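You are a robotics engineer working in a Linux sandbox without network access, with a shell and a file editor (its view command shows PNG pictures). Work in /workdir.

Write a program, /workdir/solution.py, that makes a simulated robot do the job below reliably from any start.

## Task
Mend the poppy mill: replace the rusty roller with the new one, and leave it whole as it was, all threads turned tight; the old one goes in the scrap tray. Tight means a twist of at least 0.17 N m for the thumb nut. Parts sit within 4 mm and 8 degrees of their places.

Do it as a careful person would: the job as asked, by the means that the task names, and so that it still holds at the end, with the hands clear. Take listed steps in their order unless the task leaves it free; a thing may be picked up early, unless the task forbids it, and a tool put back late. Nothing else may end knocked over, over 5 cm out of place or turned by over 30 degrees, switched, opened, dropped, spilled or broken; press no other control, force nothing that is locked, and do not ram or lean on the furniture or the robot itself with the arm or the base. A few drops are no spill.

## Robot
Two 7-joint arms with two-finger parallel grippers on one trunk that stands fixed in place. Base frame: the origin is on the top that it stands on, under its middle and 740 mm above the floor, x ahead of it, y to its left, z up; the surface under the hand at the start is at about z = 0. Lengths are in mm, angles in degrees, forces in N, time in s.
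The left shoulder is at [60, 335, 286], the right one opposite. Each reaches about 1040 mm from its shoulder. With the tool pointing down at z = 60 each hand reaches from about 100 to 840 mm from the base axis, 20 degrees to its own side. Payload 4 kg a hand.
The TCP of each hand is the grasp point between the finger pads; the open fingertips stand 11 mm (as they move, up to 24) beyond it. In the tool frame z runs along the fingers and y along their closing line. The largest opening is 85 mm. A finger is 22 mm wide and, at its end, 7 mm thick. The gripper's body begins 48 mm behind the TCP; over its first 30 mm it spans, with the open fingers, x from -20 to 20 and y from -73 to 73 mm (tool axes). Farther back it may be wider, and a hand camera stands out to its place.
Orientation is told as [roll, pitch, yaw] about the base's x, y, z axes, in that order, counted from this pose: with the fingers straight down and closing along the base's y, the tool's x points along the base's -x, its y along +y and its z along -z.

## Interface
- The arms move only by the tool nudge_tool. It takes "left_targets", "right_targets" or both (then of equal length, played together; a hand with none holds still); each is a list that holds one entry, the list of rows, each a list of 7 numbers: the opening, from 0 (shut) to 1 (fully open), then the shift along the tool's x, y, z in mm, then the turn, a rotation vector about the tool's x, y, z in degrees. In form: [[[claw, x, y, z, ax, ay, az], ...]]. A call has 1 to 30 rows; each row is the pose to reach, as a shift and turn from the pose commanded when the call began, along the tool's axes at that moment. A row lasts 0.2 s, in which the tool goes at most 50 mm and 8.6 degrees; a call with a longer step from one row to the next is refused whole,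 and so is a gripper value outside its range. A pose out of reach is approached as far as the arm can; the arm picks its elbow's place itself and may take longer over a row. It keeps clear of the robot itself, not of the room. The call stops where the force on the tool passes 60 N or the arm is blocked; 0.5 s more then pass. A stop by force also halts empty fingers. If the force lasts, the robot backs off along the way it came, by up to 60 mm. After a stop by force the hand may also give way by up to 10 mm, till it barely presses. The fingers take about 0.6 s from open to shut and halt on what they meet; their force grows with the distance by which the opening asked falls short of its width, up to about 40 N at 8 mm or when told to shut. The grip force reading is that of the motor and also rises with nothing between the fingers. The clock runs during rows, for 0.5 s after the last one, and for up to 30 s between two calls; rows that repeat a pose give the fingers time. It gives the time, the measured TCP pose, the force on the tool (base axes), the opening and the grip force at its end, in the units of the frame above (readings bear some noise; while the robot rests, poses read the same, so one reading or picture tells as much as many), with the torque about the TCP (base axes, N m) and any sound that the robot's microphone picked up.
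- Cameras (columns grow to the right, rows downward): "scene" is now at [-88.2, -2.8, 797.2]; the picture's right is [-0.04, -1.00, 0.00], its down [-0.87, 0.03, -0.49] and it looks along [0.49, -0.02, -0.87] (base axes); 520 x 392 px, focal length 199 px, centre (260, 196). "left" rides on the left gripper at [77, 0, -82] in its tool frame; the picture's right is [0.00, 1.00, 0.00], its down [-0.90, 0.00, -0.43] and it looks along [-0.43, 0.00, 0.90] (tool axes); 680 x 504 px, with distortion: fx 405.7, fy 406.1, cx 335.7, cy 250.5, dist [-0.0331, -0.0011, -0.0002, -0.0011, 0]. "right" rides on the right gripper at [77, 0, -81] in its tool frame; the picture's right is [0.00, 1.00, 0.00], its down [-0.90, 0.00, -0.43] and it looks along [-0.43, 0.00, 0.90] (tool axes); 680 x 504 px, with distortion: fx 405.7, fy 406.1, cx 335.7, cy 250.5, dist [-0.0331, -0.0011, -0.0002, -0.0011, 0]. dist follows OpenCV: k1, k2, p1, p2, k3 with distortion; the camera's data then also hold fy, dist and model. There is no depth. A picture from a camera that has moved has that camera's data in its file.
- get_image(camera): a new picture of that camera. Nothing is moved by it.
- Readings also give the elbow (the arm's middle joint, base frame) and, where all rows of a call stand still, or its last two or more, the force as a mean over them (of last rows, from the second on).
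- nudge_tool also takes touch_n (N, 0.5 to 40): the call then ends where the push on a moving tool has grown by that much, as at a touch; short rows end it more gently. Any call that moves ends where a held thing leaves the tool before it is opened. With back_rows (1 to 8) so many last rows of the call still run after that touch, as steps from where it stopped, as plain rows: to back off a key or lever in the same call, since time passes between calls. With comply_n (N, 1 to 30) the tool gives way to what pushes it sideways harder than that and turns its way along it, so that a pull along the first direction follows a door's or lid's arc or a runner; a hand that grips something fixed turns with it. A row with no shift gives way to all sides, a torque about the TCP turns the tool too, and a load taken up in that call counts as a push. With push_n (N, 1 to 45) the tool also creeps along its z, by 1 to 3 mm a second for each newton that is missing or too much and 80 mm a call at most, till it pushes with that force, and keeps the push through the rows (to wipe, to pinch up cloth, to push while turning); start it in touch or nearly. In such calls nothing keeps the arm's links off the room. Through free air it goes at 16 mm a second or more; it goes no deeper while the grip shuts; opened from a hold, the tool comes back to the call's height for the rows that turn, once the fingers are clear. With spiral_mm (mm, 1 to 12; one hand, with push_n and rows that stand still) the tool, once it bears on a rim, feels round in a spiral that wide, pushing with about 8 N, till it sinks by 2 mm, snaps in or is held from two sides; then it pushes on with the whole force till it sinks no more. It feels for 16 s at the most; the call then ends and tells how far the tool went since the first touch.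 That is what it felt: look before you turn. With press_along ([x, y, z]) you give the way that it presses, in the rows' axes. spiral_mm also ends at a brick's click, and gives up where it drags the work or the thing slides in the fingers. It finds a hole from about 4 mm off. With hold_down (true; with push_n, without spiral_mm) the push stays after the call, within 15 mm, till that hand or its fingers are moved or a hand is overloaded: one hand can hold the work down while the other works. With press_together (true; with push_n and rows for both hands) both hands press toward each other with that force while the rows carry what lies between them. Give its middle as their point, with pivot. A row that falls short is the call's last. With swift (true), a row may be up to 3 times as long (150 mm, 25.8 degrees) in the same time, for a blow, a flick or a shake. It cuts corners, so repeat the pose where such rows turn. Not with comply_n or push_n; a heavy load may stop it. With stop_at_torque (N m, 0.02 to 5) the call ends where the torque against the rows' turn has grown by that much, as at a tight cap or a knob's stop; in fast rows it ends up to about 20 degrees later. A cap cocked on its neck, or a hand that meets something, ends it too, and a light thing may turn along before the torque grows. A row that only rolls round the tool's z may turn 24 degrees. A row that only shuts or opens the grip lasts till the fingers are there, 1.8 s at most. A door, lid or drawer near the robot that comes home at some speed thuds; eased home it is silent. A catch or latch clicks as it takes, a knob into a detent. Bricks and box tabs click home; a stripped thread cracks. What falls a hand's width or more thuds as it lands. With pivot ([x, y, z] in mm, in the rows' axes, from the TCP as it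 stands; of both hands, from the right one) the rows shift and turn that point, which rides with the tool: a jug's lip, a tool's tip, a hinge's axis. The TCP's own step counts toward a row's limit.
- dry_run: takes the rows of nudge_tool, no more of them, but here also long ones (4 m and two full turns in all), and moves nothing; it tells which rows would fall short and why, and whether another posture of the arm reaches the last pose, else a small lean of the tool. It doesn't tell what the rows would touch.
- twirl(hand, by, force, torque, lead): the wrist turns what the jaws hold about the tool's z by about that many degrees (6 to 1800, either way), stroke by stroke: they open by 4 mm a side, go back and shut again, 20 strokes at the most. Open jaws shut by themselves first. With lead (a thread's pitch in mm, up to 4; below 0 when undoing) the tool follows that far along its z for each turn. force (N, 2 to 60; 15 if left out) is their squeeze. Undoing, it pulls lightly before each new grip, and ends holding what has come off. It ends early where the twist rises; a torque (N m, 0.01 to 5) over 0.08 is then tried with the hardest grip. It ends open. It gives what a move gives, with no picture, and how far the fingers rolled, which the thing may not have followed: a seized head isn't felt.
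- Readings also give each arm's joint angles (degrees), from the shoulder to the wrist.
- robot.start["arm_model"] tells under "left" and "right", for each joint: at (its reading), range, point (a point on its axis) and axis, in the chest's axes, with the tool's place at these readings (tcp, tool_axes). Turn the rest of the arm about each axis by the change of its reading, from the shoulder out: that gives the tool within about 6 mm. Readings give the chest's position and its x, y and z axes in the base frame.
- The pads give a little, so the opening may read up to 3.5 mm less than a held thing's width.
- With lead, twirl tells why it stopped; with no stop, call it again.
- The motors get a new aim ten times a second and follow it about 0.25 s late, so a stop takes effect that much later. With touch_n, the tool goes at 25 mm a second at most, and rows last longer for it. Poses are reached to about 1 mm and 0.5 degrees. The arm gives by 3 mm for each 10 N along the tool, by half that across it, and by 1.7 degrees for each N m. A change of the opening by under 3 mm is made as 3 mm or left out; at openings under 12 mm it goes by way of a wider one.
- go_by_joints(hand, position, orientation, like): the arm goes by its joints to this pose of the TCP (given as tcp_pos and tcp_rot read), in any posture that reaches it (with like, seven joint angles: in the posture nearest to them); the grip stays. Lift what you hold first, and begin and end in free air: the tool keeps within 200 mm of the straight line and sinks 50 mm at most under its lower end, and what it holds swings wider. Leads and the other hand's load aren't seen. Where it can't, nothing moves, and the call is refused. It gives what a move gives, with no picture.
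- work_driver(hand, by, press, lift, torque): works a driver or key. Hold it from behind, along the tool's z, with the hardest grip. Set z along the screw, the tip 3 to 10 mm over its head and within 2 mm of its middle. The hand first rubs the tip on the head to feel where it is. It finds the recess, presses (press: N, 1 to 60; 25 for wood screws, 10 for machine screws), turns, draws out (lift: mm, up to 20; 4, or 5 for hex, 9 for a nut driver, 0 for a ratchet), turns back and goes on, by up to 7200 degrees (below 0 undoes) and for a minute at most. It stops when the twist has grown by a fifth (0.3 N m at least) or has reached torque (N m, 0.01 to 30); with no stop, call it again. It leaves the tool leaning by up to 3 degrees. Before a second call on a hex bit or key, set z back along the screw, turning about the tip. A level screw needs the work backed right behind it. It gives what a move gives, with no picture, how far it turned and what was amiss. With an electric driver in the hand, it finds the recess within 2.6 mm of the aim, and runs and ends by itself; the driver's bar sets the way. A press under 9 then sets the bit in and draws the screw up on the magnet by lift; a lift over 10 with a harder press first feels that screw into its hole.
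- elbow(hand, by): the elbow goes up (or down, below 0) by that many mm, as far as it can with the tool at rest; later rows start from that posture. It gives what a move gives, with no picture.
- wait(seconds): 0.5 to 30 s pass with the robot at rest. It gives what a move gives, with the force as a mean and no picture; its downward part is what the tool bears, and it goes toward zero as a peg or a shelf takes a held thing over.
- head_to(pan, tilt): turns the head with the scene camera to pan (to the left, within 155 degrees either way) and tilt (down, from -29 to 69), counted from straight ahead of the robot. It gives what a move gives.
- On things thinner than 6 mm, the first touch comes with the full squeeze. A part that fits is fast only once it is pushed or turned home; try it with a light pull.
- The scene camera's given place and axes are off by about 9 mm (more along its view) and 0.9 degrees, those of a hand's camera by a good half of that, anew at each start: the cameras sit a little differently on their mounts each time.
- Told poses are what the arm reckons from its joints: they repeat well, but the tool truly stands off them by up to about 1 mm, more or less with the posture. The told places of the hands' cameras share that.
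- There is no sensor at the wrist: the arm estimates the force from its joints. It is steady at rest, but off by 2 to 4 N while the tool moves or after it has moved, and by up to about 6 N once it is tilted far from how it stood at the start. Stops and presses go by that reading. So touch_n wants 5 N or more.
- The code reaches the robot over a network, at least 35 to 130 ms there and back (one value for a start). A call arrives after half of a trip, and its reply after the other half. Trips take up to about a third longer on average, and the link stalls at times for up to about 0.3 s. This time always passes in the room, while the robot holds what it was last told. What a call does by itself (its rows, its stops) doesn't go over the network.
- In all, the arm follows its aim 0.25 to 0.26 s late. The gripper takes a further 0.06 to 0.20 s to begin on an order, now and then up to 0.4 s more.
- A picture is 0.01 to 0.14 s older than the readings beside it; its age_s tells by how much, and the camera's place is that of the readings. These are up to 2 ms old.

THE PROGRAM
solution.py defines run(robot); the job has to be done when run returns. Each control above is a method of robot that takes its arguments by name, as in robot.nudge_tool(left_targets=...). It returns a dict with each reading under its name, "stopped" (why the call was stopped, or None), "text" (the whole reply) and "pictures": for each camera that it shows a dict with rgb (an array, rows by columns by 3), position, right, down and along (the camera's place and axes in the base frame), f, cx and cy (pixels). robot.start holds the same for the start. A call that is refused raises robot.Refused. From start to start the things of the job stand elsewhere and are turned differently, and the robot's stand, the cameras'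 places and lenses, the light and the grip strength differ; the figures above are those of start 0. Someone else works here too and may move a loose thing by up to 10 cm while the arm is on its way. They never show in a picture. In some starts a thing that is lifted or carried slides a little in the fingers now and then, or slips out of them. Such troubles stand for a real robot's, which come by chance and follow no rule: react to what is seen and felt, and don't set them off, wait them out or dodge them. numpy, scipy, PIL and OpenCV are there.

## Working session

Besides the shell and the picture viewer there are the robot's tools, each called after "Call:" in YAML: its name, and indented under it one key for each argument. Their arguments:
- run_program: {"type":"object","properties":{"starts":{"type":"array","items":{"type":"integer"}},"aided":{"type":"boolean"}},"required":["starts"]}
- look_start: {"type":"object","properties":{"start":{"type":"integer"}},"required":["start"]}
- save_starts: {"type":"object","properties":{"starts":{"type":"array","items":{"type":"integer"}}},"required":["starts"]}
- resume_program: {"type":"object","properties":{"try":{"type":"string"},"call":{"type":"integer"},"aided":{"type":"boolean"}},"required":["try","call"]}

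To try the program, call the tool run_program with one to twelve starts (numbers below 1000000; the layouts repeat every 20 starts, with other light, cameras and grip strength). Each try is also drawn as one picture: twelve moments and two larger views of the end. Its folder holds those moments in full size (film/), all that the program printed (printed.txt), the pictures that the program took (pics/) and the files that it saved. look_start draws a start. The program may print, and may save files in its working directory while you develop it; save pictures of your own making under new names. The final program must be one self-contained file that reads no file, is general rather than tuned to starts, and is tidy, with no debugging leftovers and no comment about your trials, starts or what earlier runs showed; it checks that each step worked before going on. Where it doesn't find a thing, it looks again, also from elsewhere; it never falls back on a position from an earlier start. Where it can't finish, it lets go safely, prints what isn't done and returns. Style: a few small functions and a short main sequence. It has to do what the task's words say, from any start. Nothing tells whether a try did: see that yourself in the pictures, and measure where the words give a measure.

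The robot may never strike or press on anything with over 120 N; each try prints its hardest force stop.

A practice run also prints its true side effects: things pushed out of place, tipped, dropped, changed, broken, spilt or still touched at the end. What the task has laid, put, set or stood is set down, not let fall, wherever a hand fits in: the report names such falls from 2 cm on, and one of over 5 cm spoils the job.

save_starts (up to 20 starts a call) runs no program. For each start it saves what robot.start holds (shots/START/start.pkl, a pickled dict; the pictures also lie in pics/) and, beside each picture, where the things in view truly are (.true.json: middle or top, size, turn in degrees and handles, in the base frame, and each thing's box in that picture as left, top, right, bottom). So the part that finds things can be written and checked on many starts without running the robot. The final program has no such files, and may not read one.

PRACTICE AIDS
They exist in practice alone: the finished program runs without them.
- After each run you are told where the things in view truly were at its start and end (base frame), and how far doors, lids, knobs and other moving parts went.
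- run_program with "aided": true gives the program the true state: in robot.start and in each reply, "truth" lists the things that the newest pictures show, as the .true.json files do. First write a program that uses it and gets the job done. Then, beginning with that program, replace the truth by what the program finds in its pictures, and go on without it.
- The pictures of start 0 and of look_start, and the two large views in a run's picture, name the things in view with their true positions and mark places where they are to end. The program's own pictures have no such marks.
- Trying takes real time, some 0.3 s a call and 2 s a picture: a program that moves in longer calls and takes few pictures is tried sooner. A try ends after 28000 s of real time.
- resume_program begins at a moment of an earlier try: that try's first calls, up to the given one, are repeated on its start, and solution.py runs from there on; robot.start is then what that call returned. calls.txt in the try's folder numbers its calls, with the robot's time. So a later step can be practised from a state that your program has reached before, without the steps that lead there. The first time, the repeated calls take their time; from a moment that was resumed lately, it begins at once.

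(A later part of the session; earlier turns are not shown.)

View /workdir/pics/m.png

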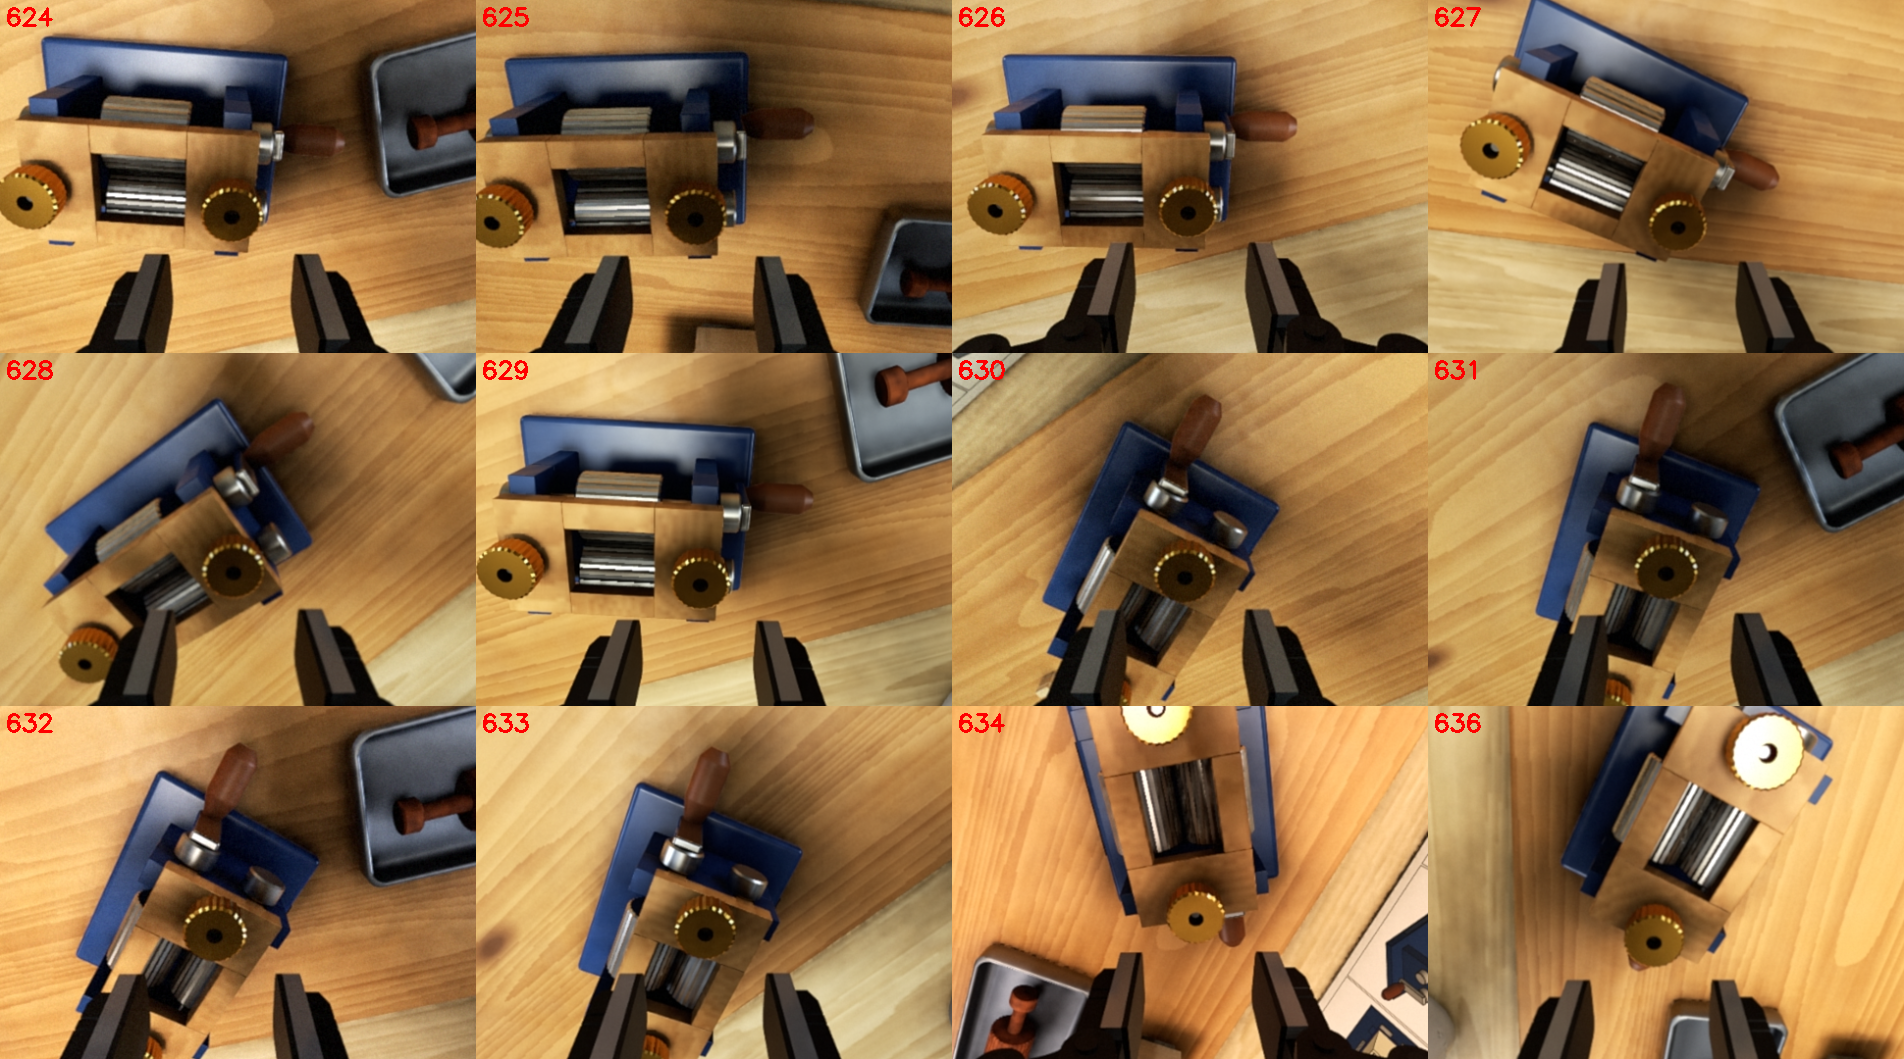

